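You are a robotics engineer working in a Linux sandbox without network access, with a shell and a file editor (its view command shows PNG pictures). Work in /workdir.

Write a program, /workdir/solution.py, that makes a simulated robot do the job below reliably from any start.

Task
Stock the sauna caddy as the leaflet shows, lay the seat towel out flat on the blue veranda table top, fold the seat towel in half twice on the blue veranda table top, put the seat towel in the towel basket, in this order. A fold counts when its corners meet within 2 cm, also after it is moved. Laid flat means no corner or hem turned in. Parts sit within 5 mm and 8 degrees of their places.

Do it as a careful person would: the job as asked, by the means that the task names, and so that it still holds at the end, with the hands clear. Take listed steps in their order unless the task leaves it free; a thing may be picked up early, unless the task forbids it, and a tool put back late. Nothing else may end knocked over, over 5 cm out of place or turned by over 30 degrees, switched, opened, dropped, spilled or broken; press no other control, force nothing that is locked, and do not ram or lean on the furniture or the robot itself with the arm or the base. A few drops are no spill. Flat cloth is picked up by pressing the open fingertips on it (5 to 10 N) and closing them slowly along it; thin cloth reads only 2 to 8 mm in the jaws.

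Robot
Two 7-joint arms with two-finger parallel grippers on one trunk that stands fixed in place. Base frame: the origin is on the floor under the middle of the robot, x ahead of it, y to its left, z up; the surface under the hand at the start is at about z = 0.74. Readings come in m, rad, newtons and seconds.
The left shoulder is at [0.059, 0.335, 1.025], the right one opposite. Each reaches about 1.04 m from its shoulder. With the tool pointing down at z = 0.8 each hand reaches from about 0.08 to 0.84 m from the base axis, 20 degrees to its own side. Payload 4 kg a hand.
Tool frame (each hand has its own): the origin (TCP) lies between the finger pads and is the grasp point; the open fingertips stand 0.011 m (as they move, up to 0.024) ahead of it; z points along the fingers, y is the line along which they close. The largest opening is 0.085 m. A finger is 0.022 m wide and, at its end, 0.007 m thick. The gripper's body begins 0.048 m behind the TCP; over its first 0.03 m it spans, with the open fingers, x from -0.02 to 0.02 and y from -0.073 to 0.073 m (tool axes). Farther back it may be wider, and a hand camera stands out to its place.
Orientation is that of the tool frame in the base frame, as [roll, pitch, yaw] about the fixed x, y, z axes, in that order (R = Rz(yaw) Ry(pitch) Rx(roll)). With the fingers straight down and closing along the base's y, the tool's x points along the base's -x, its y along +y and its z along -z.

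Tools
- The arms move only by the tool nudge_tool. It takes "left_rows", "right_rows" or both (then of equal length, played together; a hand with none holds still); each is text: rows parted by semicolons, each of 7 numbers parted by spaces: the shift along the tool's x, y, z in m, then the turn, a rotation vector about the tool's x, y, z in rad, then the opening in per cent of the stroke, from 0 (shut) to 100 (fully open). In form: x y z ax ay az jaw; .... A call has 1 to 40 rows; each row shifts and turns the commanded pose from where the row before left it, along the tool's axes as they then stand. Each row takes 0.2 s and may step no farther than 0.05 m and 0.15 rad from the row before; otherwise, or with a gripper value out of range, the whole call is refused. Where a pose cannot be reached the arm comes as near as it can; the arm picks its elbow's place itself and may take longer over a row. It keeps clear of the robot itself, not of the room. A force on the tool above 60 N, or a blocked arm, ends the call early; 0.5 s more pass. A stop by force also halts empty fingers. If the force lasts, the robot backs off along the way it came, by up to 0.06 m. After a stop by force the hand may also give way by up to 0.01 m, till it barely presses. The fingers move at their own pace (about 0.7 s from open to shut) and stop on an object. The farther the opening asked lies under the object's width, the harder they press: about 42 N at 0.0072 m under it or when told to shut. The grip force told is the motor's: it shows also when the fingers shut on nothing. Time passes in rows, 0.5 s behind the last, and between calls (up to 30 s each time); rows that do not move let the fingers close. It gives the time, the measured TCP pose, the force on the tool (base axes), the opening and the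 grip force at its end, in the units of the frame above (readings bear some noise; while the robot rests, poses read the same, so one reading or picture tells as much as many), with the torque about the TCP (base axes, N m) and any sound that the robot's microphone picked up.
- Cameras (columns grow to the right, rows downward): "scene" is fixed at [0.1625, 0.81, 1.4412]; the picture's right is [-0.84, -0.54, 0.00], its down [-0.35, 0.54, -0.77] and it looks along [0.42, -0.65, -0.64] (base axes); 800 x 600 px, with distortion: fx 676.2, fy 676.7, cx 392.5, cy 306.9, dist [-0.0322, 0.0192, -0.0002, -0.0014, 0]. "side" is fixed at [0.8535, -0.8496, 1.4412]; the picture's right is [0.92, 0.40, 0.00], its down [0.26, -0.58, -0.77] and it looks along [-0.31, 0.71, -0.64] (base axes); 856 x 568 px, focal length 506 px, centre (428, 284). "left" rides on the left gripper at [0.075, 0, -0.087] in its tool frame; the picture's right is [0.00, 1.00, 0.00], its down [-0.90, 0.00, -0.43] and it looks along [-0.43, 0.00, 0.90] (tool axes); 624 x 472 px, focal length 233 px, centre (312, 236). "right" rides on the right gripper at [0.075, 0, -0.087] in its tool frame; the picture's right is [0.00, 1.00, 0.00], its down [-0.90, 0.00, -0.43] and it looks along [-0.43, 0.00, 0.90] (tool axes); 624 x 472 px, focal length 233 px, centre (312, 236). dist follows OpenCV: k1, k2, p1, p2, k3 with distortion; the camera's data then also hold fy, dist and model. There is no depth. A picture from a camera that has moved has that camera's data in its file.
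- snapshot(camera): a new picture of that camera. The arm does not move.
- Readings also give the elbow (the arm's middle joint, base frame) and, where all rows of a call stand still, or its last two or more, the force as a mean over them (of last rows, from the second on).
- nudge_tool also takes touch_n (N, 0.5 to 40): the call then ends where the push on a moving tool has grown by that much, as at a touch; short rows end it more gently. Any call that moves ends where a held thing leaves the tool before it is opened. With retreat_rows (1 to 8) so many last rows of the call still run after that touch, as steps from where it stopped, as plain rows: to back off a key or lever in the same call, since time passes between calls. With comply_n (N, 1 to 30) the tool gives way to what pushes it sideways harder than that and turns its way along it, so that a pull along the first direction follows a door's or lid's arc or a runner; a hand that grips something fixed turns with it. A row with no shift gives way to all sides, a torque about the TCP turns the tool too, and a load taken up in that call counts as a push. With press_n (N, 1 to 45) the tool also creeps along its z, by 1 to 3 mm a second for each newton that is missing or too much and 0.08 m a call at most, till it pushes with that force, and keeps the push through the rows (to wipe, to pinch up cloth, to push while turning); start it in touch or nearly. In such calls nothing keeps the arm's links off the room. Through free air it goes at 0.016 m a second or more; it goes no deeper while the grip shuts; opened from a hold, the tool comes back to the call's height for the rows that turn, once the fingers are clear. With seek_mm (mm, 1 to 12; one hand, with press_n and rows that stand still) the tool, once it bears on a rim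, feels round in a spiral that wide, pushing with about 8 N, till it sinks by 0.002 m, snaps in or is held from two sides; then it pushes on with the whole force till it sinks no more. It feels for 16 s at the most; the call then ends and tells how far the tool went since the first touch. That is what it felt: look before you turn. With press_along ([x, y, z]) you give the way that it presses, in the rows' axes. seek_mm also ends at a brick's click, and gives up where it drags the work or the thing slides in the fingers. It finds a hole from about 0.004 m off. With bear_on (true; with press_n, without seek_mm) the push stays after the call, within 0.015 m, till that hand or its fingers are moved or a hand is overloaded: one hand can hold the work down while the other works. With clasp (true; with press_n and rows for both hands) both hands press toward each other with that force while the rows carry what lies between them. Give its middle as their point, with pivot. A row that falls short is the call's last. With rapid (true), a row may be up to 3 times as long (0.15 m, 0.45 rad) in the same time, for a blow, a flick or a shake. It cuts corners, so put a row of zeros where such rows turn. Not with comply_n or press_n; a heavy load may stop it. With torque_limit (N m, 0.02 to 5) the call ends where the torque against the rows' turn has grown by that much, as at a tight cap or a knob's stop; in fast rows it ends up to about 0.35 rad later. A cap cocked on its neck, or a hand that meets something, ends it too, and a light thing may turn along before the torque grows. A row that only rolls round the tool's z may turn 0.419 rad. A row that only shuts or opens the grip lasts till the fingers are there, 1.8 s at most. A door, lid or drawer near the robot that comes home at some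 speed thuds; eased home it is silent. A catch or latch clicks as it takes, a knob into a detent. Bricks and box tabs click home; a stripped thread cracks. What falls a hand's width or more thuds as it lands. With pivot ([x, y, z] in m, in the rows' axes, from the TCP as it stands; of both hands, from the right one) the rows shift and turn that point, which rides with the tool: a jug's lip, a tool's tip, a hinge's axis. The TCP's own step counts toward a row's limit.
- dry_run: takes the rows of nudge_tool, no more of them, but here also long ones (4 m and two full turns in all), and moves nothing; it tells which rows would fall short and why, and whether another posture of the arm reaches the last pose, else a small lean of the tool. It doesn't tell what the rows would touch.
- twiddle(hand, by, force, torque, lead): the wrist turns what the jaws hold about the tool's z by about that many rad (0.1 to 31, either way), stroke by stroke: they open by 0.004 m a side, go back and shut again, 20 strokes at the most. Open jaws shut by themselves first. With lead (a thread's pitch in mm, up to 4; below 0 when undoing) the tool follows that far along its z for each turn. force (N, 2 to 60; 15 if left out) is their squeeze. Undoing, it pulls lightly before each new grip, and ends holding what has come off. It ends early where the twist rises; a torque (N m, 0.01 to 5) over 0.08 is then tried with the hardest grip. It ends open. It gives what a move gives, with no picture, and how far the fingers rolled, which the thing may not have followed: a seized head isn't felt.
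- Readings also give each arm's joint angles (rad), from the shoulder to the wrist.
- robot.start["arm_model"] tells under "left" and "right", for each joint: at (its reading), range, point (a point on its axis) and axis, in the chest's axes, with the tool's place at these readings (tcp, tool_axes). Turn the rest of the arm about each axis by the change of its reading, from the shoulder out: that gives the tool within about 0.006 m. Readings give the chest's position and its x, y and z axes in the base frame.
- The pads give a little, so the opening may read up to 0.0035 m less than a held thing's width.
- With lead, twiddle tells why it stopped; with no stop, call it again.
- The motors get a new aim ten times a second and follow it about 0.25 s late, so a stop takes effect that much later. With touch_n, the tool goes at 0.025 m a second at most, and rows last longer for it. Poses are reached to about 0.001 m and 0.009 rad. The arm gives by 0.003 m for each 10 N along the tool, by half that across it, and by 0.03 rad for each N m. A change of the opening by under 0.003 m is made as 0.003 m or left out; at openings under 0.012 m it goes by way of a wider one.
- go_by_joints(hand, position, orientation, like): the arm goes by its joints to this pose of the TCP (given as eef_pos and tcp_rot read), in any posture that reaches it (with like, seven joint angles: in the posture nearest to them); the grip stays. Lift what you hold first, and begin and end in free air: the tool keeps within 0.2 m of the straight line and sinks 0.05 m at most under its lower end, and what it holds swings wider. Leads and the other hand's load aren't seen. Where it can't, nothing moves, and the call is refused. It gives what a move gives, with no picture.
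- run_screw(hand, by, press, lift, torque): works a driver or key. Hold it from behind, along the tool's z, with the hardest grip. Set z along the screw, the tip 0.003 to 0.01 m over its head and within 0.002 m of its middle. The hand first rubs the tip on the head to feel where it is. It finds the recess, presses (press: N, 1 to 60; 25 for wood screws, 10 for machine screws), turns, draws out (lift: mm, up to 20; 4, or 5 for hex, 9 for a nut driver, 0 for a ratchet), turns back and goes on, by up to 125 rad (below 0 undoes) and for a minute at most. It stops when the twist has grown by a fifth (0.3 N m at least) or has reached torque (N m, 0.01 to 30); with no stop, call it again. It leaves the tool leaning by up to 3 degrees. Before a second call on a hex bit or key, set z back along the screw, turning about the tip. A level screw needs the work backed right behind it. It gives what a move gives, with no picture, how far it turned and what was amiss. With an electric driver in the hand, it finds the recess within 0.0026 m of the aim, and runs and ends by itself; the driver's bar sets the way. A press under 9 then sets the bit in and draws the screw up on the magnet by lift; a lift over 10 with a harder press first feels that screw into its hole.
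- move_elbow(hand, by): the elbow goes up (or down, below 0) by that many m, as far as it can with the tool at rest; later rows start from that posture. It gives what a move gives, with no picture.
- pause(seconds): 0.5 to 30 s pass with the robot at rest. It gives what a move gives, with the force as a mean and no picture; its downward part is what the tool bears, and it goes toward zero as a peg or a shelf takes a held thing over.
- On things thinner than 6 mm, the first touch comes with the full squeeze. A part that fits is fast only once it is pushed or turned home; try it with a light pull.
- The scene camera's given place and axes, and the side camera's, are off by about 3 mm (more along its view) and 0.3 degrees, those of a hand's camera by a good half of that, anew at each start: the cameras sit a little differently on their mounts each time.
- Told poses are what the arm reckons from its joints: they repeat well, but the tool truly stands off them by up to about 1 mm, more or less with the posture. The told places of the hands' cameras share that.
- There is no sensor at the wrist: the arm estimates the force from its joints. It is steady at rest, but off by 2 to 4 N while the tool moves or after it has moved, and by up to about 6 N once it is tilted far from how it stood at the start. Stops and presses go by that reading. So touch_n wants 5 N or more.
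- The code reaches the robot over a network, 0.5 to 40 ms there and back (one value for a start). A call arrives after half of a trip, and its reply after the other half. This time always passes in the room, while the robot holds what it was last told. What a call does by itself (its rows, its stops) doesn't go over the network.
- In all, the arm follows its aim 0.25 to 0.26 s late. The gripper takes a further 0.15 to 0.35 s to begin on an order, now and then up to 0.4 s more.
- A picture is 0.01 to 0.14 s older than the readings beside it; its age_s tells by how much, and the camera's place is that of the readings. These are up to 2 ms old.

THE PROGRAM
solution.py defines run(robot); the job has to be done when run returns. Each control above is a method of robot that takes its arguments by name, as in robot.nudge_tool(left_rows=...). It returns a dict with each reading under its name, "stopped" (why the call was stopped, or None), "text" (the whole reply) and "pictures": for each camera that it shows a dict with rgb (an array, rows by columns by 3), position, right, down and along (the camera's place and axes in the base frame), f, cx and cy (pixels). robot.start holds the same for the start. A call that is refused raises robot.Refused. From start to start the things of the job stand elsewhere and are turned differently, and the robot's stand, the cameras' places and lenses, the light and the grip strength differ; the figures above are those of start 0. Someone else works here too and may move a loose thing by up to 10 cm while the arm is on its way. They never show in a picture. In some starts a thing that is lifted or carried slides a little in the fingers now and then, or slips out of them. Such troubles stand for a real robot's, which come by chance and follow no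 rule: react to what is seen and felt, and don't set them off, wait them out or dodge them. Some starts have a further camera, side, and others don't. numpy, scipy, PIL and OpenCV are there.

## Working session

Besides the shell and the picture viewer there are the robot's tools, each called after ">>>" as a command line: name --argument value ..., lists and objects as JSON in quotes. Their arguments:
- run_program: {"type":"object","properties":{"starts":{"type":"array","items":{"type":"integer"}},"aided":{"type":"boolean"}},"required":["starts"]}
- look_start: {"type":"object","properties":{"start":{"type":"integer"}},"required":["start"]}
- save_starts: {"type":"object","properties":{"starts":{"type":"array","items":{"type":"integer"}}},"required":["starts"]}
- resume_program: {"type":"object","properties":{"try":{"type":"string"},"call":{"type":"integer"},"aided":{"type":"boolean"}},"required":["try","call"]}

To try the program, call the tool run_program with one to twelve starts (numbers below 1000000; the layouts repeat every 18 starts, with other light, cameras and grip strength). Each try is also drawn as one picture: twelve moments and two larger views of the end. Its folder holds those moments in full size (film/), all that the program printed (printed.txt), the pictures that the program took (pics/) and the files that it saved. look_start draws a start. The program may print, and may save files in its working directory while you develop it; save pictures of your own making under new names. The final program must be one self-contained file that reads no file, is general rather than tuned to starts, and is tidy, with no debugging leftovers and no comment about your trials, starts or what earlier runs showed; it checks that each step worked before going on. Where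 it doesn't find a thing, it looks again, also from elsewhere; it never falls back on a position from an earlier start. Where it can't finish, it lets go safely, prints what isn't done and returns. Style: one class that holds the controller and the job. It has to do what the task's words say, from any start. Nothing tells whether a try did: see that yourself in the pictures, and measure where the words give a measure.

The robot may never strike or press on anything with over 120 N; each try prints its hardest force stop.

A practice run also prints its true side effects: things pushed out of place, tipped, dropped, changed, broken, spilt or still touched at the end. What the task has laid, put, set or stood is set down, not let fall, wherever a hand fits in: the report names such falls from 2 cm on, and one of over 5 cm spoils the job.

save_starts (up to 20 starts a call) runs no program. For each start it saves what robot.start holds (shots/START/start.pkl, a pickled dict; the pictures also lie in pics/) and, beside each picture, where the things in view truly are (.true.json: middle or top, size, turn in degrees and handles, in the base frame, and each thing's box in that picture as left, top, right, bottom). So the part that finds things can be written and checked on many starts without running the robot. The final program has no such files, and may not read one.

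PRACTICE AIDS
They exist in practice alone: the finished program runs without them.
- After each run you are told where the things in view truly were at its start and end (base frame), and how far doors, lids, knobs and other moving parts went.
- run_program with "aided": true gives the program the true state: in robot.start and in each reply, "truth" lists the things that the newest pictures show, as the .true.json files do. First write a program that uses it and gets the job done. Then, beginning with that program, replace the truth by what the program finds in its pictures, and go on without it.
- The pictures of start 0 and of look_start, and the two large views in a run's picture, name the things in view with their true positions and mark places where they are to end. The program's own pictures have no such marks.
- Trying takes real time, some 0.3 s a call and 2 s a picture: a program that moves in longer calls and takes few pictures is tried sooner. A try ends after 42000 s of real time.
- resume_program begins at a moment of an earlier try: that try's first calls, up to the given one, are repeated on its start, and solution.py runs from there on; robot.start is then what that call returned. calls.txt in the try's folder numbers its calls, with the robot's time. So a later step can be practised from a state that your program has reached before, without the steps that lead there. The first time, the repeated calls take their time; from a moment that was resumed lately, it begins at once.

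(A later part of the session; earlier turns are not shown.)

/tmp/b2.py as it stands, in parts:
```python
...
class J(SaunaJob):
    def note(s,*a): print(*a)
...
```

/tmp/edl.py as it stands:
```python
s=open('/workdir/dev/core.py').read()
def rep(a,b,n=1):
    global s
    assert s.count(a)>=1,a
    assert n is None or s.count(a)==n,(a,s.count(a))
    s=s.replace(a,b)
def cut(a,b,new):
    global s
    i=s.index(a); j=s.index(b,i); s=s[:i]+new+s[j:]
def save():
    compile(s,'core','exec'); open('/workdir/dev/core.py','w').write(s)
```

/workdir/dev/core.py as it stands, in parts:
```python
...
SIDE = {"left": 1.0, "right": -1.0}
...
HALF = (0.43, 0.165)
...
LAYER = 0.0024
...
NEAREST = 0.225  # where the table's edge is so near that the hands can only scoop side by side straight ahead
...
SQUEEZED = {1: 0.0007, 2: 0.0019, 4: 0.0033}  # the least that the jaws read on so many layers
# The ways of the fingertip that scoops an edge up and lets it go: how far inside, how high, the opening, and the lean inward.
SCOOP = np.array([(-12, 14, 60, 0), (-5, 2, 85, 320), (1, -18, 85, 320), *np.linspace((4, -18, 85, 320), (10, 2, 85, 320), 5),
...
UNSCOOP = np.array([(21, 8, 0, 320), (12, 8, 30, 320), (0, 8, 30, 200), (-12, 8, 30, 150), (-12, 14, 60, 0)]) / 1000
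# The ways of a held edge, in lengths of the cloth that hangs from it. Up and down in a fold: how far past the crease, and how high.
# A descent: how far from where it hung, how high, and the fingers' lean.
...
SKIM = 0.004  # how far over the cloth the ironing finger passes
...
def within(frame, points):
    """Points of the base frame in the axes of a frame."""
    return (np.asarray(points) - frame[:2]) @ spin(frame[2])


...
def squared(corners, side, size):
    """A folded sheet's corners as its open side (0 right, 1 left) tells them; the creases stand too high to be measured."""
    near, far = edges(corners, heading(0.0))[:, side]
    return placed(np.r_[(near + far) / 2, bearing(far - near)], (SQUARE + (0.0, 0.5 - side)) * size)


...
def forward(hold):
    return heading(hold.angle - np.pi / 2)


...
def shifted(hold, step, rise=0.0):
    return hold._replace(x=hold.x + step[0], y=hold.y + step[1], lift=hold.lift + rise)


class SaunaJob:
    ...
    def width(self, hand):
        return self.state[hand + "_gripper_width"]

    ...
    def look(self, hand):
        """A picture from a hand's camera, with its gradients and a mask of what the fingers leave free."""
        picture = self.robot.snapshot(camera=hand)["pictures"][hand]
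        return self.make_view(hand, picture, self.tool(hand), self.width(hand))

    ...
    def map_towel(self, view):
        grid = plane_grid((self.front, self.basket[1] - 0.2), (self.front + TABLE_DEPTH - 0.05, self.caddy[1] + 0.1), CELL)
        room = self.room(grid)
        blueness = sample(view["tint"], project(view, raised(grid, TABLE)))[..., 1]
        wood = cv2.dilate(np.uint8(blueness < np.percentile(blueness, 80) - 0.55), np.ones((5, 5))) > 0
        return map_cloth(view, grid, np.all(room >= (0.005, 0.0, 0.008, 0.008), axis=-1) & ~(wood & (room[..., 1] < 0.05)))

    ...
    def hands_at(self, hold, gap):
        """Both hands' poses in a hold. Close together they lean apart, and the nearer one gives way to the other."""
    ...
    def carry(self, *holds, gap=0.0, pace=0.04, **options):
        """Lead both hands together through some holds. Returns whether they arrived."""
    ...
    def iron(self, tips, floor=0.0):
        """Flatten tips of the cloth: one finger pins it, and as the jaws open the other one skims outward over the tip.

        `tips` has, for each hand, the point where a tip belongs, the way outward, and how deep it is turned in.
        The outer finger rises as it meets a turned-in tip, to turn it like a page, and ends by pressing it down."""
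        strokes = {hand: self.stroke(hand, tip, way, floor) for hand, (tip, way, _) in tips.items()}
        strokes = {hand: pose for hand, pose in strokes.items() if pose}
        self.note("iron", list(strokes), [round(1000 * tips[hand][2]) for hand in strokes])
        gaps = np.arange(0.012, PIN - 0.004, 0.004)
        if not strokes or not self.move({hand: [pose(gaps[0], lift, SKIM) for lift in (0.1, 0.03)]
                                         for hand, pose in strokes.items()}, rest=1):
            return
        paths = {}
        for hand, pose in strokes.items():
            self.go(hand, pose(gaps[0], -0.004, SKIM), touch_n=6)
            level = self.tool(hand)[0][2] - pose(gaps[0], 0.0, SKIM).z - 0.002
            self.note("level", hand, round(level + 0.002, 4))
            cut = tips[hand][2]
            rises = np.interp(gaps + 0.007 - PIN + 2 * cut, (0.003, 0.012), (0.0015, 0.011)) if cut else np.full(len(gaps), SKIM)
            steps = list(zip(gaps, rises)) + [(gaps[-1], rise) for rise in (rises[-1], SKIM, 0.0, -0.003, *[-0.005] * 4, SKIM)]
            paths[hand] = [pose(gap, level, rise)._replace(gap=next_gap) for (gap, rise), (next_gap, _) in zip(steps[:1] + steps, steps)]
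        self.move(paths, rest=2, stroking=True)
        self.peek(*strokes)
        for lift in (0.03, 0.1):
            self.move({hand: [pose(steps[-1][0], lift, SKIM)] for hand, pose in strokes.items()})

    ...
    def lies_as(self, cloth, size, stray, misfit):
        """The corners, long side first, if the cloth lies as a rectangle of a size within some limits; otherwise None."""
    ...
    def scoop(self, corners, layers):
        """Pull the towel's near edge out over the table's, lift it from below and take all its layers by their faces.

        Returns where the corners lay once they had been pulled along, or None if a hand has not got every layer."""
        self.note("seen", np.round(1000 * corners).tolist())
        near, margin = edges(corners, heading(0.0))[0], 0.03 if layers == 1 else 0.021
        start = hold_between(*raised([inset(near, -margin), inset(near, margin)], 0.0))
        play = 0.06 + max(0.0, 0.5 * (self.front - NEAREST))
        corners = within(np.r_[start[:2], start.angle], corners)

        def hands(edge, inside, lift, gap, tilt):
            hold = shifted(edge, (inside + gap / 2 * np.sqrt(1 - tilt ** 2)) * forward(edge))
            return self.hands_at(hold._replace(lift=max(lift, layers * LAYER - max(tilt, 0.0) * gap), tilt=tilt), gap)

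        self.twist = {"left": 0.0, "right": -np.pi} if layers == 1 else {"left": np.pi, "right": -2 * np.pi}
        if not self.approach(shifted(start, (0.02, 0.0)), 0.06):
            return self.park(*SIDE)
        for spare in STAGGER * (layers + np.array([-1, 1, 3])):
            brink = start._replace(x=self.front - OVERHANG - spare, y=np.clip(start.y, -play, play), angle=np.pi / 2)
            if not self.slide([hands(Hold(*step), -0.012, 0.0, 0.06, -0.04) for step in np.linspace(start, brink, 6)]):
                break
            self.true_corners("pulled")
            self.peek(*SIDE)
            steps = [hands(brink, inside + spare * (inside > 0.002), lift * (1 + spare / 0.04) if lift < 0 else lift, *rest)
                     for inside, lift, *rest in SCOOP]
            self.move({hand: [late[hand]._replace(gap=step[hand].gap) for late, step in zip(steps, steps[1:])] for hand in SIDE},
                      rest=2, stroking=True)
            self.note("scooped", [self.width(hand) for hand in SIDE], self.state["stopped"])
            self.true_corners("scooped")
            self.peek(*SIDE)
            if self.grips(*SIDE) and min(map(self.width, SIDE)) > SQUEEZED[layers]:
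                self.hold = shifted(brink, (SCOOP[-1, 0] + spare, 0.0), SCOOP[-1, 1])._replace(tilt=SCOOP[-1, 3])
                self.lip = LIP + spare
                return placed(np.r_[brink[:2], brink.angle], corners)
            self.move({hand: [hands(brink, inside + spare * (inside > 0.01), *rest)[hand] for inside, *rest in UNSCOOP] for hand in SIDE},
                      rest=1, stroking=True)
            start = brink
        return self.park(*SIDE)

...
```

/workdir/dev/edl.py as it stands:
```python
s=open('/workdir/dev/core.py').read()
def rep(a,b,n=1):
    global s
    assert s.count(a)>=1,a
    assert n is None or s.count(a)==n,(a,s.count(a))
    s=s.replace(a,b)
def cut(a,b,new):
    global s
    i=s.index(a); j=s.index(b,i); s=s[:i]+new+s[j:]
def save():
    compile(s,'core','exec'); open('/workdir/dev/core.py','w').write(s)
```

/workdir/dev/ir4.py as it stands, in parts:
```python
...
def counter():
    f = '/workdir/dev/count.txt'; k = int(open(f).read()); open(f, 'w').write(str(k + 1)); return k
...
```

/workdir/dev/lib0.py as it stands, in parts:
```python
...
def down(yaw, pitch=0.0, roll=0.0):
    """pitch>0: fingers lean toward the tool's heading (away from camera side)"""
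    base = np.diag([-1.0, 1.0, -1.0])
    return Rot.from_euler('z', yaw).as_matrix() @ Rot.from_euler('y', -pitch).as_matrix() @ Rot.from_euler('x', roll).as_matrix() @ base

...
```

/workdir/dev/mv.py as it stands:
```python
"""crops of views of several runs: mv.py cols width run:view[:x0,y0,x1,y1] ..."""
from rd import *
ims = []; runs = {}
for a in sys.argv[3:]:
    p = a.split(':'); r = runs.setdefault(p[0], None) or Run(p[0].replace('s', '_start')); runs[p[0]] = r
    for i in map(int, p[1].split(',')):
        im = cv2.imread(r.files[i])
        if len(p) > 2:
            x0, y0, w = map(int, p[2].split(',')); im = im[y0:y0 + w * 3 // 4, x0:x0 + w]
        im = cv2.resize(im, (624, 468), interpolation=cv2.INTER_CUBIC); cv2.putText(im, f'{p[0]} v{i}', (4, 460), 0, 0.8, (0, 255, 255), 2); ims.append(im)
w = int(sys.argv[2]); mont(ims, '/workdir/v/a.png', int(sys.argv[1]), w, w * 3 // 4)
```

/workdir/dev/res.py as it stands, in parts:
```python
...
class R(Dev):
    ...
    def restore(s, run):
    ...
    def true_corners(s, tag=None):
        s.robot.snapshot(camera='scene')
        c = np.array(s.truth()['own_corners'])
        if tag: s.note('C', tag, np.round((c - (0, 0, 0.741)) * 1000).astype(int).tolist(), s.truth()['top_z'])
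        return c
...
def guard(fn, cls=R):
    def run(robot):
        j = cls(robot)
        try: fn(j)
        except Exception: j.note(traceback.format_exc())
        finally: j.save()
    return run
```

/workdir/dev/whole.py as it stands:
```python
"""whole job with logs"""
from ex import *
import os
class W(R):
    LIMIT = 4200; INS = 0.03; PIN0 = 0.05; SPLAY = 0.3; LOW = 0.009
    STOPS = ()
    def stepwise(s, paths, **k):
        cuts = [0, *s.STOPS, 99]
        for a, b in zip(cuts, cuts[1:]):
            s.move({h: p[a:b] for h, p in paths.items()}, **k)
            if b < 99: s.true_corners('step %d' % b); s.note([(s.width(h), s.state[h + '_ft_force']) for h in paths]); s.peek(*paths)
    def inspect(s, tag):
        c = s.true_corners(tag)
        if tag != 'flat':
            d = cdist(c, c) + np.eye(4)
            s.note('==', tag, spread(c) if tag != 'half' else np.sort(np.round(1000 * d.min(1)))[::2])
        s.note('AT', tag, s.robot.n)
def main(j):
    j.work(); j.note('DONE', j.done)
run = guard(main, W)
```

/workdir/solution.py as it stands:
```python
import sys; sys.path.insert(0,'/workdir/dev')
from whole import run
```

```bash
cd /workdir; python3 - <<'E'
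import glob,re,numpy as np
for d in sorted(glob.glob('runs/1[234]*_start*')):
    try: L=open(d+'/log.txt').read().split('\n')
    except: continue
    for i,l in enumerate(L):
        if 'STEP smooth' in l:
            b=[x for x in L[:i] if 'T round' in x][-1:]; a=[x for x in L[i:] if 'T round' in x][:1]
            ir=[x.split('iron ')[1] for x in L[i:i+12] if ' iron ' in x][:2]
            if a and b:
                f=lambda x: np.array(eval(x[0][x[0].index('[['):]))
                B,A=f(b),f(a)
                print(d[5:], 'z', np.round(1000*(B[:,2]-.741)).astype(int), '->', np.round(1000*(A[:,2]-.741)).astype(int), 'moved', np.round(1000*np.linalg.norm((A-B)[:,:2],axis=1)).astype(int), ir)
E
grep -h "C flat" runs/141*/log.txt runs/127*/log.txt | sed 's/.*C flat//' | python3 -c "
import sys,re
for l in sys.stdin:
    c=eval(l[:l.rindex(']')+1]); print([p[2] for p in c], l.split()[-1], end='; ')"
```

```text
127_start73 z [ 0 14  0  1] -> [ 0 14  0  1] moved [50 36 70 40] ["['left'] [14]", "['right', 'left'] [41, 14]"]
127_start73 z [ 0 15  0  3] -> [ 0 16  0  3] moved [41 41 65 48] ["['left'] [14]", "['right', 'left'] [39, 14]"]
127_start73 z [16  0 14  8] -> [13  0 11  8] moved [29 46 46 37] ["['left'] [14]", "['left'] [17]"]
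127_start73 z [ 9  0  2 14] -> [ 9  0  3 14] moved [1 3 1 0] ['[] []', "['left'] [15]"]
127_start73 z [ 0 13  2  0] -> [ 0 13  2  0] moved [ 0 11  0  0] ["['left'] [14]", '[] []']
127_start77 z [5 0 0 8] -> [5 0 0 8] moved [0 0 1 0] ['[] []', "['right'] [0]"]
127_start81 z [5 0 0 4] -> [5 0 0 4] moved [0 0 0 0] ["['right'] [14]", '[] []']
127_start84 z [ 0 19  0  0] -> [ 0 20  0  0] moved [14 23 22 17] ["['left'] [16]", '[] []']
127_start84 z [4 0 2 0] -> [4 1 2 0] moved [0 1 0 6] ["['right'] [29]", "['left'] [14]"]
127_start84 z [2 0 4 0] -> [2 0 4 0] moved [13 11  7  9] ['[] []', "['left'] [14]"]
127_start84 z [ 2 24  0  5] -> [ 1 17  0  4] moved [32 16 31 26] ["['left'] [14]", "['right'] [14]"]
127_start87 z [ 1 10  0  0] -> [ 1 11  0  0] moved [0 2 0 0] ['[] []', "['right'] [14]"]
141_start106 z [2 2 0 0] -> [2 2 0 0] moved [ 0 25  5  2] ["['right', 'left'] [14, 14]", "['right'] [14]"]
141_start106 z [0 0 0 0] -> [0 0 0 0] moved [1 0 0 1] ["['left'] [14]", "['left'] [14]"]
141_start106 z [6 1 0 0] -> [7 1 0 0] moved [13 10 15 28] ["['left'] [14]", '[] []']
141_start107 z [1 0 5 0] -> [2 0 5 0] moved [24 15 18 16] ['[] []', "['right'] [22]"]
141_start107 z [ 0 10  0  0] -> [ 0 10  0  0] moved [0 1 0 0] ['[] []', "['right'] [14]"]
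141_start107 z [ 0 10  0  0] -> [0 9 0 0] moved [11  4  9 10] ['[] []', "['right'] [14]"]
141_start107 z [ 0 10  2  0] -> [0 8 2 0] moved [ 9 16 13 11] ['[] []', "['right'] [14]"]
141_start90 z [ 0 14  0  7] -> [0 8 0 7] moved [0 3 0 0] ["['right'] [14]", '[] []']
141_start90 z [ 0 11  0  4] -> [0 6 0 4] moved [0 1 0 0] ["['right'] [0]", '[] []']
141_start92 z [ 1 27  0  0] -> [ 6 27  0  0] moved [46  0  2  0] ["['right'] [14]", "['left'] [27]"]
141_start93 z [10  1  0  0] -> [10  1  0  0] moved [0 0 0 2] ["['left'] [14]", '[] []']
141_start93 z [3 0 0 0] -> [3 0 0 0] moved [0 0 0 1] ["['left'] [14]", '[] []']
141_start95 z [0 2 4 9] -> [0 3 4 9] moved [0 1 0 0] ["['right'] [37]", '[] []']
141_start95 z [ 0 14  0  0] -> [  0  13  -1 -24] moved [297 194 226 151] ["['left'] [0]", '[] []']
141_start98 z [0 0 0 0] -> [0 0 0 0] moved [21 19 22 18] ['[] []', "['right'] [18]"]
141_start98 z [0 0 0 0] -> [0 0 0 0] moved [184  66 155 115] ['[] []', "['right'] [17]"]
141_start98 z [10 19  5  5] -> [10 12  5  5] moved [ 0 18  0  0] ['[] []', "['left'] [14]"]
[0, 6, 4, 15] 0.756; [7, 1, 0, 0] 0.749; [0, 9, 6, 0] 0.75; [0, 8, 2, 0] 0.75; [0, 6, 0, 4] 0.753; [6, 27, 0, 0] 0.768; [2, 0, 0, 0] 0.749; [0, 0, 0, 0] 0.748; [0, 0, 3, 16] 0.757; [2, 18, 4, 3] 0.759; [3, 1, 0, 0] 0.748; [0, 13, 2, 0] 0.756; [5, 0, 4, 0] 0.75; [5, 0, 0, 8] 0.749; [7, 2, 0, 3] 0.75; [15, 0, 15, 0] 0.757; [5, 0, 0, 4] 0.749; [0, 20, 0, 0] 0.761; [1, 17, 0, 4] 0.758; [1, 11, 0, 0] 0.756; [0, 0, 3, 2] 0.748; 
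```

```bash
cd /workdir; for s in 98 95; do grep -A9 "STEP smooth" runs/141_start$s/log.txt | cut -c1-130 | grep -v "sheet\|level"; done
```

```text
[215 v52 t377 r772] STEP smooth 0.018285898569216523
[216 v52 t379 r773] iron [] []
[218 v54 t379 r774] iron ['right'] [18]
[230 v58 t402 r805] T round open 0.99 top 0.751 [[0.65, 0.228, 0.741], [0.622, -0.183, 0.741], [0.324, -0.213, 0.741], [0.32, 0.22
[230 v58 t402 r805] hems flip [([[0.629, -0.208], [0.65, 0.228]], 1.03, 'far'), ([[0.652, -0.166], [0.65, 0.228]], 0.88, 'far'), (
[230 v58 t402 r805] LAY far keep [1. 0.] 0.33 0.312
[235 v58 t414 r815] touch left [ 0.639  0.164  0.761  1.566 -0.     0.05   0.058] -0.0007
[236 v58 t416 r819] touch right [ 0.637 -0.149  0.761 -1.576 -0.    -0.05   0.058] 0.0004
--
[272 v64 t506 r1026] STEP smooth 0.016528918496842553
[273 v64 t509 r1027] iron [] []
[275 v66 t509 r1028] iron ['right'] [17]
[287 v70 t533 r1071] T round open 0.71 top 0.799 [[0.686, 0.072, 0.741], [0.636, -0.223, 0.741], [0.432, -0.289, 0.741], [0.358, 0
[287 v70 t533 r1071] hems None [([[0.687, 0.072], [0.363, 0.137]], 0.73, 'side'), ([[0.631, 0.093], [0.363, 0.137]], 0.44, 'side')
[287 v70 t533 r1072] LAY side flip [-0. -1.] 0.43 0.202
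[292 v70 t552 r1086] touch left [ 0.424  0.115  0.761 -0.183 -0.    -0.05   0.058] 0.0002
[293 v70 t554 r1091] touch right [ 0.623  0.079  0.761 -3.324  0.     0.05   0.058] 0.0002
--
[307 v73 t586 r1176] STEP smooth 0.0125526438319041
[308 v73 t590 r1177] iron [] []
[310 v75 t590 r1178] iron ['left'] [14]
[322 v79 t614 r1215] T round open 0.98 top 0.757 [[0.641, -0.17, 0.751], [0.637, 0.253, 0.753], [0.314, 0.263, 0.746], [0.31, -0.1
[322 v79 t614 r1215] hems None [([[0.645, -0.171], [0.643, 0.258]], 1.1, 'far'), ([[0.645, -0.171], [0.646, 0.183]], 0.79, 'far'),
[322 v79 t614 r1216] LAY far keep [1. 0.] 0.33 0.299
[327 v79 t625 r1225] touch left [ 0.63   0.193  0.761  1.562 -0.     0.05   0.058] 0.0001
[328 v79 t627 r1229] touch right [ 0.627 -0.106  0.761 -1.579 -0.    -0.05   0.058] 0.0001
[231 v54 t413 r889] STEP smooth 0.03681834884542512
[232 v54 t415 r891] iron ['right'] [37]
[240 v57 t427 r915] iron [] []
[246 v60 t433 r920] T round open 0.98 top 0.75 [[0.376, 0.233, 0.741], [0.428, -0.148, 0.744], [0.716, -0.193, 0.745], [0.702, 0.2
[246 v60 t433 r920] hems far [([[0.72, -0.193], [0.707, 0.238]], 2.12, 'far'), ([[0.38, 0.232], [0.439, -0.197]], 0.77, 'near'), (
[246 v60 t433 r921] LAY far keep [1. 0.] 0.33 0.301
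[251 v60 t444 r931] touch left [ 0.693  0.172  0.761  1.599 -0.     0.05   0.058] 0.0005
[252 v60 t446 r936] touch right [ 0.702 -0.128  0.761 -1.543 -0.    -0.05   0.058] -0.0006
--
[317 v72 t577 r1210] STEP smooth 0.006786355918941496
[318 v72 t579 r1212] iron ['left'] [0]
[326 v75 t592 r1241] iron [] []
[332 v78 t597 r1250] T round open 0.65 top 0.781 [[0.412, 0.273, 0.741], [0.634, -0.011, 0.754], [0.305, -0.001, 0.74], [0.305, 0.
[332 v78 t597 r1250] hems None [([[0.333, -0.007], [0.638, -0.014]], 0.84, 'side')]
[332 v78 t597 r1251] LAY side flip [0. 1.] 0.43 0.178
[337 v78 t615 r1263] touch left [ 0.573 -0.003  0.761  3.161  0.    -0.05   0.058] 0.0005
[338 v78 t617 r1267] touch right [ 0.395 -0.007  0.761  0.02  -0.     0.05   0.058] 0.0002
```

```bash
cd /workdir/dev; python3 mv.py 4 400 141s98:67:150,120,324 141s98:69 141s98:55:150,120,324 141s98:57 141s95:73:150,120,324 141s95:74 141s98:76:150,120,324 141s98:77
```

```text
(no output)
```

View /workdir/v/a.png

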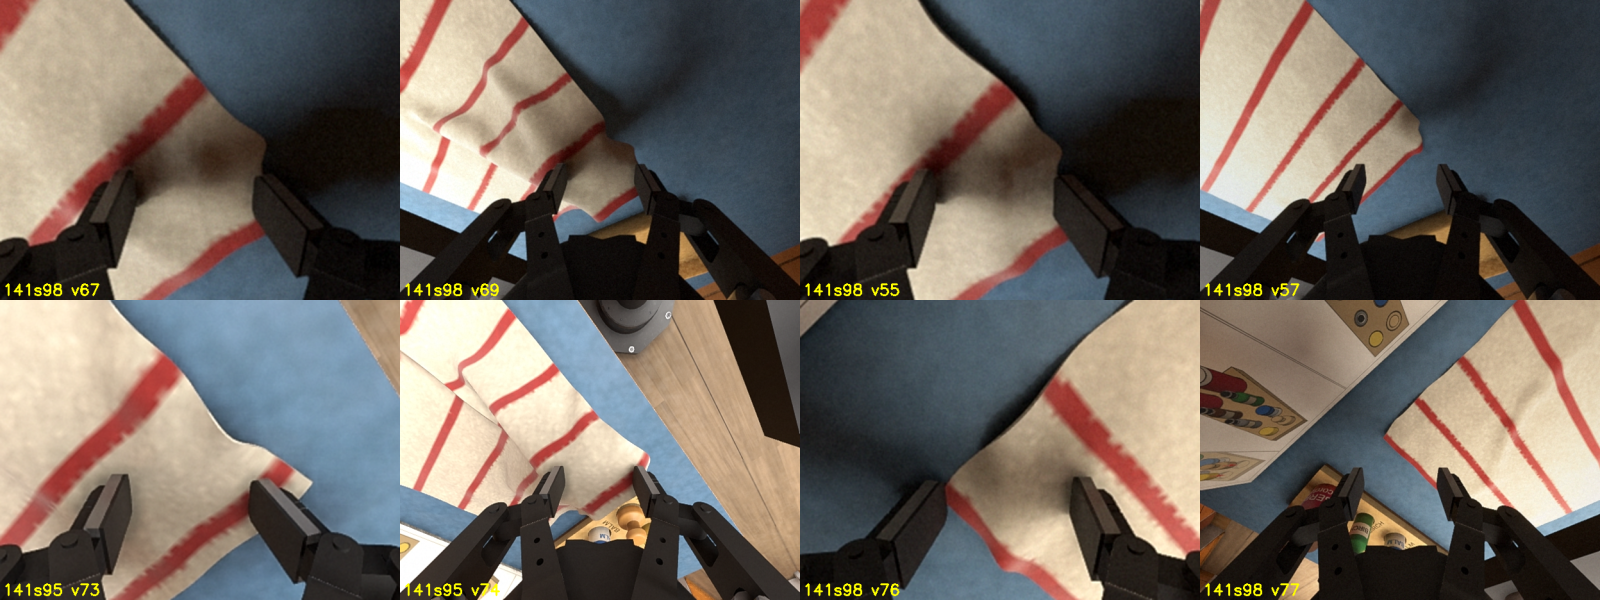

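```bash
cd /workdir/dev; cat sv.py; cat ft.py; for r in $(cat all.txt); do grep -h "front 0" ../runs/$r/log.txt | tail -1 | sed 's/.*front \(.....\).*/\1/'; done | sort | tr '\n' ' '
```

```text
"""fold 2 from a turned half"""
from whole import *
def main(j):
    j.restore('113_start58')
    corners = j.lies_as(j.map_towel(j.look('left')), HALF, 0.035, 0.035)
    j.fold(squared(corners, 1, HALF), 2, QUARTER)
run = guard(main, W)
"""fake run of the folds"""
from fake import *
from whole import W
import core
os.chdir('/tmp')
for run in sys.argv[1:]:
    j=W(Fake()); j.restore(run); seen=[]
    j.true_corners=lambda *a:0; j.peek=lambda *a:0; j.see_towel=lambda p,*a:seen.append(p); j.inspect=lambda t:0; j.follow_basket=lambda:0; j.look=lambda h:None; core.sight_corner=lambda v,c,*a:c
    core.sight_edge=lambda v,c,*a:c
    f=round(j.front,3)
    shapes=iter([lambda y:np.array([f+.2325,y])+SQUARE*(.165,.43), lambda y:np.array([f+.227,y])+SQUARE*HALF, lambda y:np.array([f+.3075,y])+SQUARE*QUARTER, lambda y:np.array([f+.16,0])+SQUARE*QUARTER, lambda y:None])
    j.lies_as=lambda *a:next(shapes)(seen[-1][1])
    mv=j.move; L=[]
    def move(paths,**k):
        g=dict(j.goal); r=mv(paths,**k)
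        for leg in zip(*paths.values()):
            n=dict(g,**dict(zip(paths,leg)))
            for t in (.5,1):
                P=[Pose(*(np.array(g[h])*(1-t)+t*np.array(n[h]))) for h in SIDE]
                L.append((j.apart(*P),min(cdist([wrist(P[0])],forearm('right',P[1])).min(),cdist([wrist(P[1])],forearm('left',P[0])).min()),min(j.spare_reach(h,p) for h,p in zip(SIDE,P)),-max(np.linalg.norm(tool_axes(p)[:2,2]) for p in P),min(j.clearance(p,box_points(hand_boxes(p.gap),.015),j.obstacles(None)) if p.z<.85 and p.x>f+.07 else 1 for p in P)))
            g=n
        return r
    j.move=move; c=j.site+SQUARE*(0.33,0.43); out=[]; leans=[]; j.note=lambda *a: a[0]=='lean' and leans.append(a[1])
    for step in (j.fold_once,j.fold_again,j.stow):
        L.clear(); c=step(c); out+=[np.round(1000*np.min(L,0)).astype(int)]
    print(run,'L%d'%(int(run[-2:])%18),f,'y',round(seen[1][1],3),leans,*out)
0.223 0.226 0.226 0.226 0.226 0.271 0.274 0.274 0.274 0.274 0.277 0.277 0.322 0.322 0.331 0.373 0.373 
```

```bash
cd /workdir/dev; cat > e_.py <<'E'
from edl import *
cut('# The ways of the fingertip that scoops', '# The ways of a held edge', '''# The ways of the fingertip that scoops an edge up and lets it go: how far inside, how high, the opening, and the share of the full slant.
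# Below the table's top, "inside" is told of the place where the finger passes it.
SCOOP = np.array([(-12, 8, 60, 0), (-12, 18, 60, 0), (-5, 2, 85, 1), (-5, -18, 85, 1), *np.linspace((-2, -18, 85, 1), (10, 2, 85, 1), 5),
                  (12, 6, 78, 1), (14, 9, 71, 1), *np.linspace((16, 12, 64, 1), (31, 20, 0, 1), 10), (31, 20, 0, 1)]) / (1000, 1000, 1000, 1)
UNSCOOP = np.array([(21, 8, 0, 1), (12, 8, 30, 1), (0, 8, 30, 0.6), (-12, 8, 30, 0.4), (-12, 14, 60, 0)]) / (1000, 1000, 1000, 1)
''')
rep('''        corners = within(np.r_[start[:2], start.angle], corners)

        def hands(edge, inside, lift, gap, tilt):
            hold = shifted(edge, (inside + gap / 2 * np.sqrt(1 - tilt ** 2)) * forward(edge))
            return self.hands_at(hold._replace(lift=max(lift, layers * LAYER - max(tilt, 0.0) * gap), tilt=tilt), gap)
''', '''        slant = np.clip(0.32 + 3 * (self.front - NEAREST), 0.32, 0.5)
        slant = getattr(self, "SLANT", slant)  # TEST
        corners = within(np.r_[start[:2], start.angle], corners)

        def hands(edge, inside, lift, gap, share):
            tilt = share * slant
            lift, upright = max(lift, layers * LAYER - max(tilt, 0.0) * gap), np.sqrt(1 - tilt ** 2)
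            hold = shifted(edge, (inside - min(lift, 0.0) * tilt / upright + gap / 2 * upright) * forward(edge))
            return self.hands_at(hold._replace(lift=lift, tilt=tilt), gap)
''')
rep('-0.012, 0.0, 0.06, -0.04) for step', '-0.012, 0.0, 0.06, -0.04 / slant) for step')
rep('inside + spare * (inside > 0.002), lift', 'inside + spare * (inside > -0.003), lift')
rep('(rises[-1], SKIM, 0.0, -0.003, *[-0.005] * 4, SKIM)', '(rises[-1], SKIM, 0.001, 0.001, SKIM)')
rep('to turn it like a page, and ends by pressing it down."""', 'to turn it like a page, and ends by laying it down."""')
save()
E
python3 e_.py; cat > sq.py <<'E'
"""scoop scan from a turned half"""
from whole import *
def main(j):
    v = VARIANTS[counter() % len(VARIANTS)]
    j.restore('113_start58'); j.__dict__.update(v); j.note('VAR', v)
    corners = j.lies_as(j.map_towel(j.look('left')), HALF, 0.035, 0.035)
    j.peek = lambda *a: 0
    j.scoop(squared(corners, 1, HALF) + (v['BIAS'], 0), 2)
    j.look('left'); j.look('right')
    if max(map(j.width, SIDE)) > 0.006:
        for k in range(2):
            h = j.hold
            j.carry(shifted(h, (-0.008, 0), 0.0), gap=0.024, rest=2); j.carry(shifted(h, (0.0, 0), -0.004), gap=0.0, rest=4); j.carry(h)
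            j.note('chewed', [j.width(h) for h in SIDE]); j.true_corners('chewed')
        j.look('left'); j.look('right')
VARIANTS = eval(open('/workdir/dev/variants.txt').read())
run = guard(main, W)
E
echo "[dict(SLANT=.32,BIAS=.006),dict(SLANT=.47,BIAS=.006),dict(SLANT=.32,BIAS=.011),dict(SLANT=.47,BIAS=.011),dict(SLANT=.47,BIAS=-.005),dict(SLANT=.32,BIAS=-.005)]" > variants.txt; echo 0 > count.txt; sed -i 's/from .* import run/from sq import run/' ../solution.py; cat ../solution.py; python3 ft.py 113_start58 $(head -3 all.txt)
```

```text
import sys; sys.path.insert(0,'/workdir/dev')
from sq import run
113_start58 L4 0.274 y 0.0 [1.0, 1.0] [  83  172   -2 -644   47] [  19  155    9 -616   32] [  14  148  -13 -940    5]
113_start54 L0 0.373 y -0.062 [1.0, 1.0] [ 127  277    9 -519   25] [  21  116   12 -676   27] [  18  165   -3 -940    2]
113_start55 L1 0.322 y -0.047 [1.0, 1.0] [  92  204   -4 -657   24] [  18  125   12 -676   27] [  16  142  -15 -940    0]
113_start56 L2 0.223 y -0.034 [1.0, 0.5] [  91  179    5 -626   28] [  18  150    9 -676    6] [  16  158  -17 -940    5]
113_start57 L3 0.274 y 0.0 [1.0, 1.0] [  76  163  -11 -720   13] [  19  155    9 -616   40] [  14  148  -13 -940    5]
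113_start58 L4 0.274 y 0.0 [1.0, 1.0] [  83  172   -2 -644   47] [  19  155    9 -616   32] [  14  148  -13 -940    5]
113_start59 L5 0.322 y -0.047 [1.0, 1.0] [ 101  205    2 -612   12] [  18  125   12 -676   16] [  16  142  -15 -940    5]
093_start42 L6 0.226 y 0.0 [1.0, 0.75] [  91  181    4 -626   25] [  18  158    6 -622   15] [  15  152  -17 -940    5]
093_start43 L7 0.226 y -0.018 [1.0, 1.0] [  95  179    4 -626   19] [  18  155    6 -662    5] [  15  152  -17 -940    5]
113_start62 L8 0.277 y -0.066 [1.0, 0.5] [  88  174    3 -626   23] [  11  122   10 -676    7] [  14  143  -13 -940    5]
113_start63 L9 0.331 y 0.0 [1.0, 1.0] [ 106  211    3 -601   -4] [  25  137   12 -643   19] [  17  142  -14 -940    5]
093_start46 L10 0.271 y 0.0 [1.0, 1.0] [  76  164  -11 -714   21] [  19  156    8 -616   13] [  14  147  -14 -940    5]
113_start65 L11 0.274 y -0.064 [1.0, 0.25] [  87  173    2 -626   39] [  11  122   10 -676    4] [  14  148  -13 -940    5]
093_start48 L12 0.226 y 0.0 [1.0, 1.0] [  92  179    7 -626   11] [  18  158    6 -622    6] [  15  152  -17 -940    5]
113_start67 L13 0.277 y -0.066 [1.0, 1.0] [  87  172    3 -626   19] [  11  122   10 -676   12] [  14  143  -13 -940    5]
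113_start68 L14 0.274 y 0.0 [1.0, 1.0] [  76  163  -11 -720   22] [  19  155    9 -616   20] [  14  148  -13 -940    5]
093_start51 L15 0.373 y -0.124 [1.0, 0.5] [ 125  270    8 -525   30] [   9  116    6 -676    8] [  18  165   -3 -940    5]
093_start52 L16 0.226 y -0.036 [1.0, 0.0] [  91  179    5 -626   25] [  18  151    8 -676    1] [  15  152  -17 -940    5]
```

```bash
cd /workdir/dev; sed -i 's/_replace(tilt=SCOOP\[-1, 3\])/_replace(tilt=slant)/' core.py; python3 ft.py 113_start58 113_start56 113_start62 113_start55 093_start51
```

```text
113_start58 L4 0.274 y 0.0 [1.0, 1.0] [  83  172   -8 -644   47] [  19  155   13 -510   32] [  19  173   12 -638    5]
113_start56 L2 0.223 y -0.034 [1.0, 0.5] [  91  179    4 -626   28] [  18  154   12 -355    6] [  20  173   12 -670    5]
113_start62 L8 0.277 y -0.066 [1.0, 0.5] [  88  174   -2 -626   23] [  11  122    9 -491    7] [  19  173   12 -691    5]
113_start55 L1 0.322 y -0.047 [1.0, 1.0] [  92  204   -7 -657   24] [  18  125   12 -536   27] [  26  170   12 -842    0]
093_start51 L15 0.373 y -0.124 [1.0, 0.5] [ 125  270   12 -525   30] [   9  116    6 -519    8] [  26  170   12 -771    5]
```

>>> resume_program --try "130_start58" --call 266 --aided true

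```text
start 58: the program ran to its end; ended at 470 s after 13 calls; force stops 0; side effects: seat towel is still touched; picture: runs/142_start58/film.png
truly, at the start (base frame, m): sauna caddy middle [0.492, 0.472, 0.751], turned 64.0 degrees; brown scent bottle middle [0.674, 0.213, 0.785], turned 88.0 degrees; green scent bottle middle [0.622, 0.141, 0.785], turned -108.0 degrees; grey scent bottle middle [0.534, 0.16, 0.785], turned 113.0 degrees; foot balm pot middle [0.396, 0.123, 0.766], turned 169.0 degrees; round yellow soap middle [0.348, 0.047, 0.758], turned -174.0 degrees; round bath brush middle [0.362, 0.207, 0.773], turned -112.0 degrees; berry cordial can middle [0.523, 0.257, 0.786], turned -95.0 degrees; berry cordial can middle [0.642, 0.049, 0.786], turned -125.0 degrees; seat towel middle [0.446, -0.065, 0.759], its own corners [[0.456, 0.04, 0.741], [0.511, -0.108, 0.741], [0.392, -0.18, 0.742], [0.347, -0.013, 0.756]], 27% lying open; blue veranda table top top [0.62, 0.0, 0.74], turned -90.0 degrees; towel basket top [0.488, -0.379, 0.745], turned -107.0 degrees; towel basket middle [0.488, -0.379, 0.76], turned -107.0 degrees; sauna caddy leaflet middle [0.845, 0.383, 0.873], turned -89.0 degrees
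truly, at the end (base frame, m): sauna caddy middle [0.492, 0.472, 0.751], turned 64.0 degrees; brown scent bottle middle [0.438, 0.459, 0.793], turned 57.0 degrees; green scent bottle middle [0.467, 0.523, 0.793], turned -4.0 degrees; grey scent bottle middle [0.506, 0.426, 0.793], turned 113.0 degrees; foot balm pot middle [0.537, 0.488, 0.774], turned 168.0 degrees; round yellow soap middle [0.576, 0.392, 0.766], turned -174.0 degrees; round bath brush middle [0.606, 0.454, 0.781], turned -112.0 degrees; berry cordial can middle [0.369, 0.492, 0.794], turned -94.0 degrees; berry cordial can middle [0.399, 0.556, 0.794], turned 167.0 degrees; seat towel middle [0.466, 0.003, 0.745], its own corners [[0.277, 0.069, 0.798], [0.676, 0.083, 0.747], [0.68, 0.08, 0.743], [0.289, 0.065, 0.763]], 47% lying open; blue veranda table top top [0.62, 0.0, 0.74], turned -90.0 degrees; towel basket top [0.488, -0.379, 0.745], turned -107.0 degrees; towel basket middle [0.488, -0.379, 0.76], turned -107.0 degrees
```

```bash
cd /workdir; d=$(ls -d runs/* | tail -1); grep -v "calibrated\|leaflet\|site\|STOCKED\|front" $d/log.txt | cut -c1-170
```

```text
[0 v-1 t442 r0] VAR {'SLANT': 0.32, 'BIAS': 0.006}
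[1 v0 t442 r1] sheet [ 7.  3. -1. -3.] stray 5.3 area 1.021
[1 v0 t442 r1] seen [[294.0, -84.0], [724.0, -81.0], [722.0, 84.0], [292.0, 81.0]]
[6 v0 t460 r12] level left -0.0027
[7 v0 t462 r18] level right -0.0037
[9 v0 t464 r24] C pulled [[248, 76, -1], [682, 82, 6], [685, 78, 2], [256, 75, -7]] 0.755
[10 v0 t470 r44] scooped [0.0031, 0.0029] None
[11 v0 t470 r44] C scooped [[277, 69, 57], [676, 83, 6], [680, 80, 2], [289, 65, 22]] 0.798
```

>>> resume_program --try "130_start58" --call 266 --aided true

```text
start 58: the program ran to its end; ended at 478 s after 23 calls; force stops 0; side effects: seat towel is still touched; picture: runs/143_start58/film.png
truly, at the start (base frame, m): sauna caddy middle [0.492, 0.472, 0.751], turned 64.0 degrees; brown scent bottle middle [0.674, 0.213, 0.785], turned 88.0 degrees; green scent bottle middle [0.622, 0.141, 0.785], turned -108.0 degrees; grey scent bottle middle [0.534, 0.16, 0.785], turned 113.0 degrees; foot balm pot middle [0.396, 0.123, 0.766], turned 169.0 degrees; round yellow soap middle [0.348, 0.047, 0.758], turned -174.0 degrees; round bath brush middle [0.362, 0.207, 0.773], turned -112.0 degrees; berry cordial can middle [0.523, 0.257, 0.786], turned -95.0 degrees; berry cordial can middle [0.642, 0.049, 0.786], turned -125.0 degrees; seat towel middle [0.446, -0.065, 0.759], its own corners [[0.456, 0.04, 0.741], [0.511, -0.108, 0.741], [0.392, -0.18, 0.742], [0.347, -0.013, 0.756]], 27% lying open; blue veranda table top top [0.62, 0.0, 0.74], turned -90.0 degrees; towel basket top [0.488, -0.379, 0.745], turned -107.0 degrees; towel basket middle [0.488, -0.379, 0.76], turned -107.0 degrees; sauna caddy leaflet middle [0.845, 0.383, 0.873], turned -89.0 degrees
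truly, at the end (base frame, m): sauna caddy middle [0.492, 0.472, 0.751], turned 64.0 degrees; brown scent bottle middle [0.438, 0.459, 0.793], turned 57.0 degrees; green scent bottle middle [0.467, 0.523, 0.793], turned -4.0 degrees; grey scent bottle middle [0.506, 0.426, 0.793], turned 113.0 degrees; foot balm pot middle [0.537, 0.488, 0.774], turned 168.0 degrees; round yellow soap middle [0.576, 0.392, 0.766], turned -174.0 degrees; round bath brush middle [0.606, 0.454, 0.781], turned -112.0 degrees; berry cordial can middle [0.369, 0.492, 0.794], turned -94.0 degrees; berry cordial can middle [0.399, 0.556, 0.794], turned 167.0 degrees; seat towel middle [0.467, 0.002, 0.745], its own corners [[0.281, 0.074, 0.782], [0.673, 0.087, 0.747], [0.676, 0.084, 0.742], [0.291, 0.054, 0.766]], 47% lying open; blue veranda table top top [0.62, 0.0, 0.74], turned -90.0 degrees; towel basket top [0.488, -0.379, 0.745], turned -107.0 degrees; towel basket middle [0.488, -0.379, 0.76], turned -107.0 degrees
```

>>> resume_program --try "130_start58" --call 266 --aided true

```text
start 58: the program ran to its end; ended at 477 s after 23 calls; force stops 0; side effects: seat towel is still touched; picture: runs/144_start58/film.png
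truly, at the start (base frame, m): sauna caddy middle [0.492, 0.472, 0.751], turned 64.0 degrees; brown scent bottle middle [0.674, 0.213, 0.785], turned 88.0 degrees; green scent bottle middle [0.622, 0.141, 0.785], turned -108.0 degrees; grey scent bottle middle [0.534, 0.16, 0.785], turned 113.0 degrees; foot balm pot middle [0.396, 0.123, 0.766], turned 169.0 degrees; round yellow soap middle [0.348, 0.047, 0.758], turned -174.0 degrees; round bath brush middle [0.362, 0.207, 0.773], turned -112.0 degrees; berry cordial can middle [0.523, 0.257, 0.786], turned -95.0 degrees; berry cordial can middle [0.642, 0.049, 0.786], turned -125.0 degrees; seat towel middle [0.446, -0.065, 0.759], its own corners [[0.456, 0.04, 0.741], [0.511, -0.108, 0.741], [0.392, -0.18, 0.742], [0.347, -0.013, 0.756]], 27% lying open; blue veranda table top top [0.62, 0.0, 0.74], turned -90.0 degrees; towel basket top [0.488, -0.379, 0.745], turned -107.0 degrees; towel basket middle [0.488, -0.379, 0.76], turned -107.0 degrees; sauna caddy leaflet middle [0.845, 0.383, 0.873], turned -89.0 degrees
truly, at the end (base frame, m): sauna caddy middle [0.492, 0.472, 0.751], turned 64.0 degrees; brown scent bottle middle [0.438, 0.459, 0.793], turned 57.0 degrees; green scent bottle middle [0.467, 0.523, 0.793], turned -4.0 degrees; grey scent bottle middle [0.506, 0.426, 0.793], turned 113.0 degrees; foot balm pot middle [0.537, 0.488, 0.774], turned 168.0 degrees; round yellow soap middle [0.576, 0.392, 0.766], turned -174.0 degrees; round bath brush middle [0.606, 0.454, 0.781], turned -112.0 degrees; berry cordial can middle [0.369, 0.492, 0.794], turned -94.0 degrees; berry cordial can middle [0.399, 0.556, 0.794], turned 167.0 degrees; seat towel middle [0.459, 0.001, 0.744], its own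 corners [[0.254, 0.066, 0.721], [0.668, 0.082, 0.747], [0.672, 0.078, 0.742], [0.254, 0.061, 0.723]], 47% lying open; blue veranda table top top [0.62, 0.0, 0.74], turned -90.0 degrees; towel basket top [0.488, -0.379, 0.745], turned -107.0 degrees; towel basket middle [0.488, -0.379, 0.76], turned -107.0 degrees
```

>>> resume_program --try "130_start58" --call 266 --aided true

```text
start 58: the program ran to its end; ended at 471 s after 13 calls; force stops 0; side effects: seat towel is still touched; picture: runs/145_start58/film.png
truly, at the start (base frame, m): sauna caddy middle [0.492, 0.472, 0.751], turned 64.0 degrees; brown scent bottle middle [0.674, 0.213, 0.785], turned 88.0 degrees; green scent bottle middle [0.622, 0.141, 0.785], turned -108.0 degrees; grey scent bottle middle [0.534, 0.16, 0.785], turned 113.0 degrees; foot balm pot middle [0.396, 0.123, 0.766], turned 169.0 degrees; round yellow soap middle [0.348, 0.047, 0.758], turned -174.0 degrees; round bath brush middle [0.362, 0.207, 0.773], turned -112.0 degrees; berry cordial can middle [0.523, 0.257, 0.786], turned -95.0 degrees; berry cordial can middle [0.642, 0.049, 0.786], turned -125.0 degrees; seat towel middle [0.446, -0.065, 0.759], its own corners [[0.456, 0.04, 0.741], [0.511, -0.108, 0.741], [0.392, -0.18, 0.742], [0.347, -0.013, 0.756]], 27% lying open; blue veranda table top top [0.62, 0.0, 0.74], turned -90.0 degrees; towel basket top [0.488, -0.379, 0.745], turned -107.0 degrees; towel basket middle [0.488, -0.379, 0.76], turned -107.0 degrees; sauna caddy leaflet middle [0.845, 0.383, 0.873], turned -89.0 degrees
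truly, at the end (base frame, m): sauna caddy middle [0.492, 0.472, 0.751], turned 64.0 degrees; brown scent bottle middle [0.438, 0.459, 0.793], turned 57.0 degrees; green scent bottle middle [0.467, 0.523, 0.793], turned -4.0 degrees; grey scent bottle middle [0.506, 0.426, 0.793], turned 113.0 degrees; foot balm pot middle [0.537, 0.488, 0.774], turned 168.0 degrees; round yellow soap middle [0.576, 0.392, 0.766], turned -174.0 degrees; round bath brush middle [0.606, 0.454, 0.781], turned -112.0 degrees; berry cordial can middle [0.369, 0.492, 0.794], turned -94.0 degrees; berry cordial can middle [0.399, 0.556, 0.794], turned 167.0 degrees; seat towel middle [0.465, 0.003, 0.744], its own corners [[0.284, 0.082, 0.741], [0.674, 0.085, 0.747], [0.678, 0.081, 0.742], [0.249, 0.06, 0.735]], 48% lying open; blue veranda table top top [0.62, 0.0, 0.74], turned -90.0 degrees; towel basket top [0.488, -0.379, 0.745], turned -107.0 degrees; towel basket middle [0.488, -0.379, 0.76], turned -107.0 degrees
```

>>> resume_program --try "130_start58" --call 266 --aided true

```text
start 58: the program ran to its end; ended at 470 s after 13 calls; force stops 0; side effects: seat towel is still touched; picture: runs/146_start58/film.png
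truly, at the start (base frame, m): sauna caddy middle [0.492, 0.472, 0.751], turned 64.0 degrees; brown scent bottle middle [0.674, 0.213, 0.785], turned 88.0 degrees; green scent bottle middle [0.622, 0.141, 0.785], turned -108.0 degrees; grey scent bottle middle [0.534, 0.16, 0.785], turned 113.0 degrees; foot balm pot middle [0.396, 0.123, 0.766], turned 169.0 degrees; round yellow soap middle [0.348, 0.047, 0.758], turned -174.0 degrees; round bath brush middle [0.362, 0.207, 0.773], turned -112.0 degrees; berry cordial can middle [0.523, 0.257, 0.786], turned -95.0 degrees; berry cordial can middle [0.642, 0.049, 0.786], turned -125.0 degrees; seat towel middle [0.446, -0.065, 0.759], its own corners [[0.456, 0.04, 0.741], [0.511, -0.108, 0.741], [0.392, -0.18, 0.742], [0.347, -0.013, 0.756]], 27% lying open; blue veranda table top top [0.62, 0.0, 0.74], turned -90.0 degrees; towel basket top [0.488, -0.379, 0.745], turned -107.0 degrees; towel basket middle [0.488, -0.379, 0.76], turned -107.0 degrees; sauna caddy leaflet middle [0.845, 0.383, 0.873], turned -89.0 degrees
truly, at the end (base frame, m): sauna caddy middle [0.492, 0.472, 0.751], turned 64.0 degrees; brown scent bottle middle [0.438, 0.459, 0.793], turned 57.0 degrees; green scent bottle middle [0.467, 0.523, 0.793], turned -4.0 degrees; grey scent bottle middle [0.506, 0.426, 0.793], turned 113.0 degrees; foot balm pot middle [0.537, 0.488, 0.774], turned 168.0 degrees; round yellow soap middle [0.576, 0.392, 0.766], turned -174.0 degrees; round bath brush middle [0.606, 0.454, 0.781], turned -112.0 degrees; berry cordial can middle [0.369, 0.492, 0.794], turned -94.0 degrees; berry cordial can middle [0.399, 0.556, 0.794], turned 167.0 degrees; seat towel middle [0.48, 0.002, 0.744], its own corners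 [[0.279, 0.08, 0.781], [0.691, 0.083, 0.747], [0.694, 0.08, 0.743], [0.284, 0.074, 0.77]], 49% lying open; blue veranda table top top [0.62, 0.0, 0.74], turned -90.0 degrees; towel basket top [0.488, -0.379, 0.745], turned -107.0 degrees; towel basket middle [0.488, -0.379, 0.76], turned -107.0 degrees
```

```bash
cd /workdir; for d in $(ls -d runs/* | tail -4); do echo $d; grep "VAR\|pulled\|scooped\|chewed\|!!\|Error" $d/log.txt | cut -c1-170; done; cd dev; python3 mv.py 4 400 142s58:1,2:150,120,324 143s58:1,2:150,120,324 144s58:1,2:150,120,324 145s58:1,2:150,120,324 146s58:1,2:150,120,324
```

```text
runs/143_start58
[0 v-1 t442 r0] VAR {'SLANT': 0.47, 'BIAS': 0.006}
[9 v0 t464 r24] C pulled [[248, 75, -2], [681, 85, 6], [685, 82, 1], [256, 74, -7]] 0.756
[10 v0 t471 r44] scooped [0.0031, 0.0073] None
[11 v0 t471 r45] C scooped [[273, 78, 51], [679, 85, 6], [683, 82, 2], [282, 64, 33]] 0.792
[16 v2 t474 r57] chewed [0.0031, 0.0083]
[17 v2 t474 r58] C chewed [[276, 75, 52], [673, 87, 6], [676, 84, 1], [286, 59, 33]] 0.793
[20 v2 t478 r70] chewed [0.0023, 0.0023]
[21 v2 t478 r71] C chewed [[281, 74, 41], [673, 87, 6], [676, 84, 1], [291, 54, 25]] 0.782
runs/144_start58
[0 v-1 t442 r0] VAR {'SLANT': 0.32, 'BIAS': 0.011}
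[9 v0 t464 r26] C pulled [[243, 74, -5], [675, 83, 6], [678, 80, 1], [251, 73, -12]] 0.757
[10 v0 t470 r43] scooped [0.0091, 0.0031] None
[11 v0 t470 r44] C scooped [[295, 80, 11], [673, 83, 6], [676, 80, 1], [285, 70, 0]] 0.783
[16 v2 t473 r58] chewed [0.0036, 0.0036]
[17 v2 t473 r59] C chewed [[286, 80, 0], [668, 82, 6], [672, 78, 1], [285, 66, 0]] 0.78
[20 v2 t476 r70] chewed [0.0, 0.0036]
[21 v2 t476 r71] C chewed [[254, 67, -19], [668, 82, 6], [672, 78, 1], [255, 61, -18]] 0.776
runs/145_start58
[0 v-1 t442 r0] VAR {'SLANT': 0.47, 'BIAS': 0.011}
[9 v0 t464 r26] C pulled [[245, 75, -6], [676, 85, 6], [679, 81, 1], [252, 73, -11]] 0.756
[10 v0 t471 r47] scooped [0.0021, 0.0029] None
[11 v0 t471 r48] C scooped [[284, 82, 0], [674, 85, 6], [678, 81, 1], [249, 60, -6]] 0.779
runs/146_start58
[0 v-1 t442 r0] VAR {'SLANT': 0.47, 'BIAS': -0.005}
[9 v0 t463 r25] C pulled [[258, 74, 1], [693, 83, 6], [696, 80, 2], [265, 73, 0]] 0.76
[10 v0 t469 r46] scooped [0.0023, 0.0031] None
[11 v0 t469 r47] C scooped [[279, 80, 40], [691, 83, 6], [694, 80, 2], [284, 74, 29]] 0.782
```

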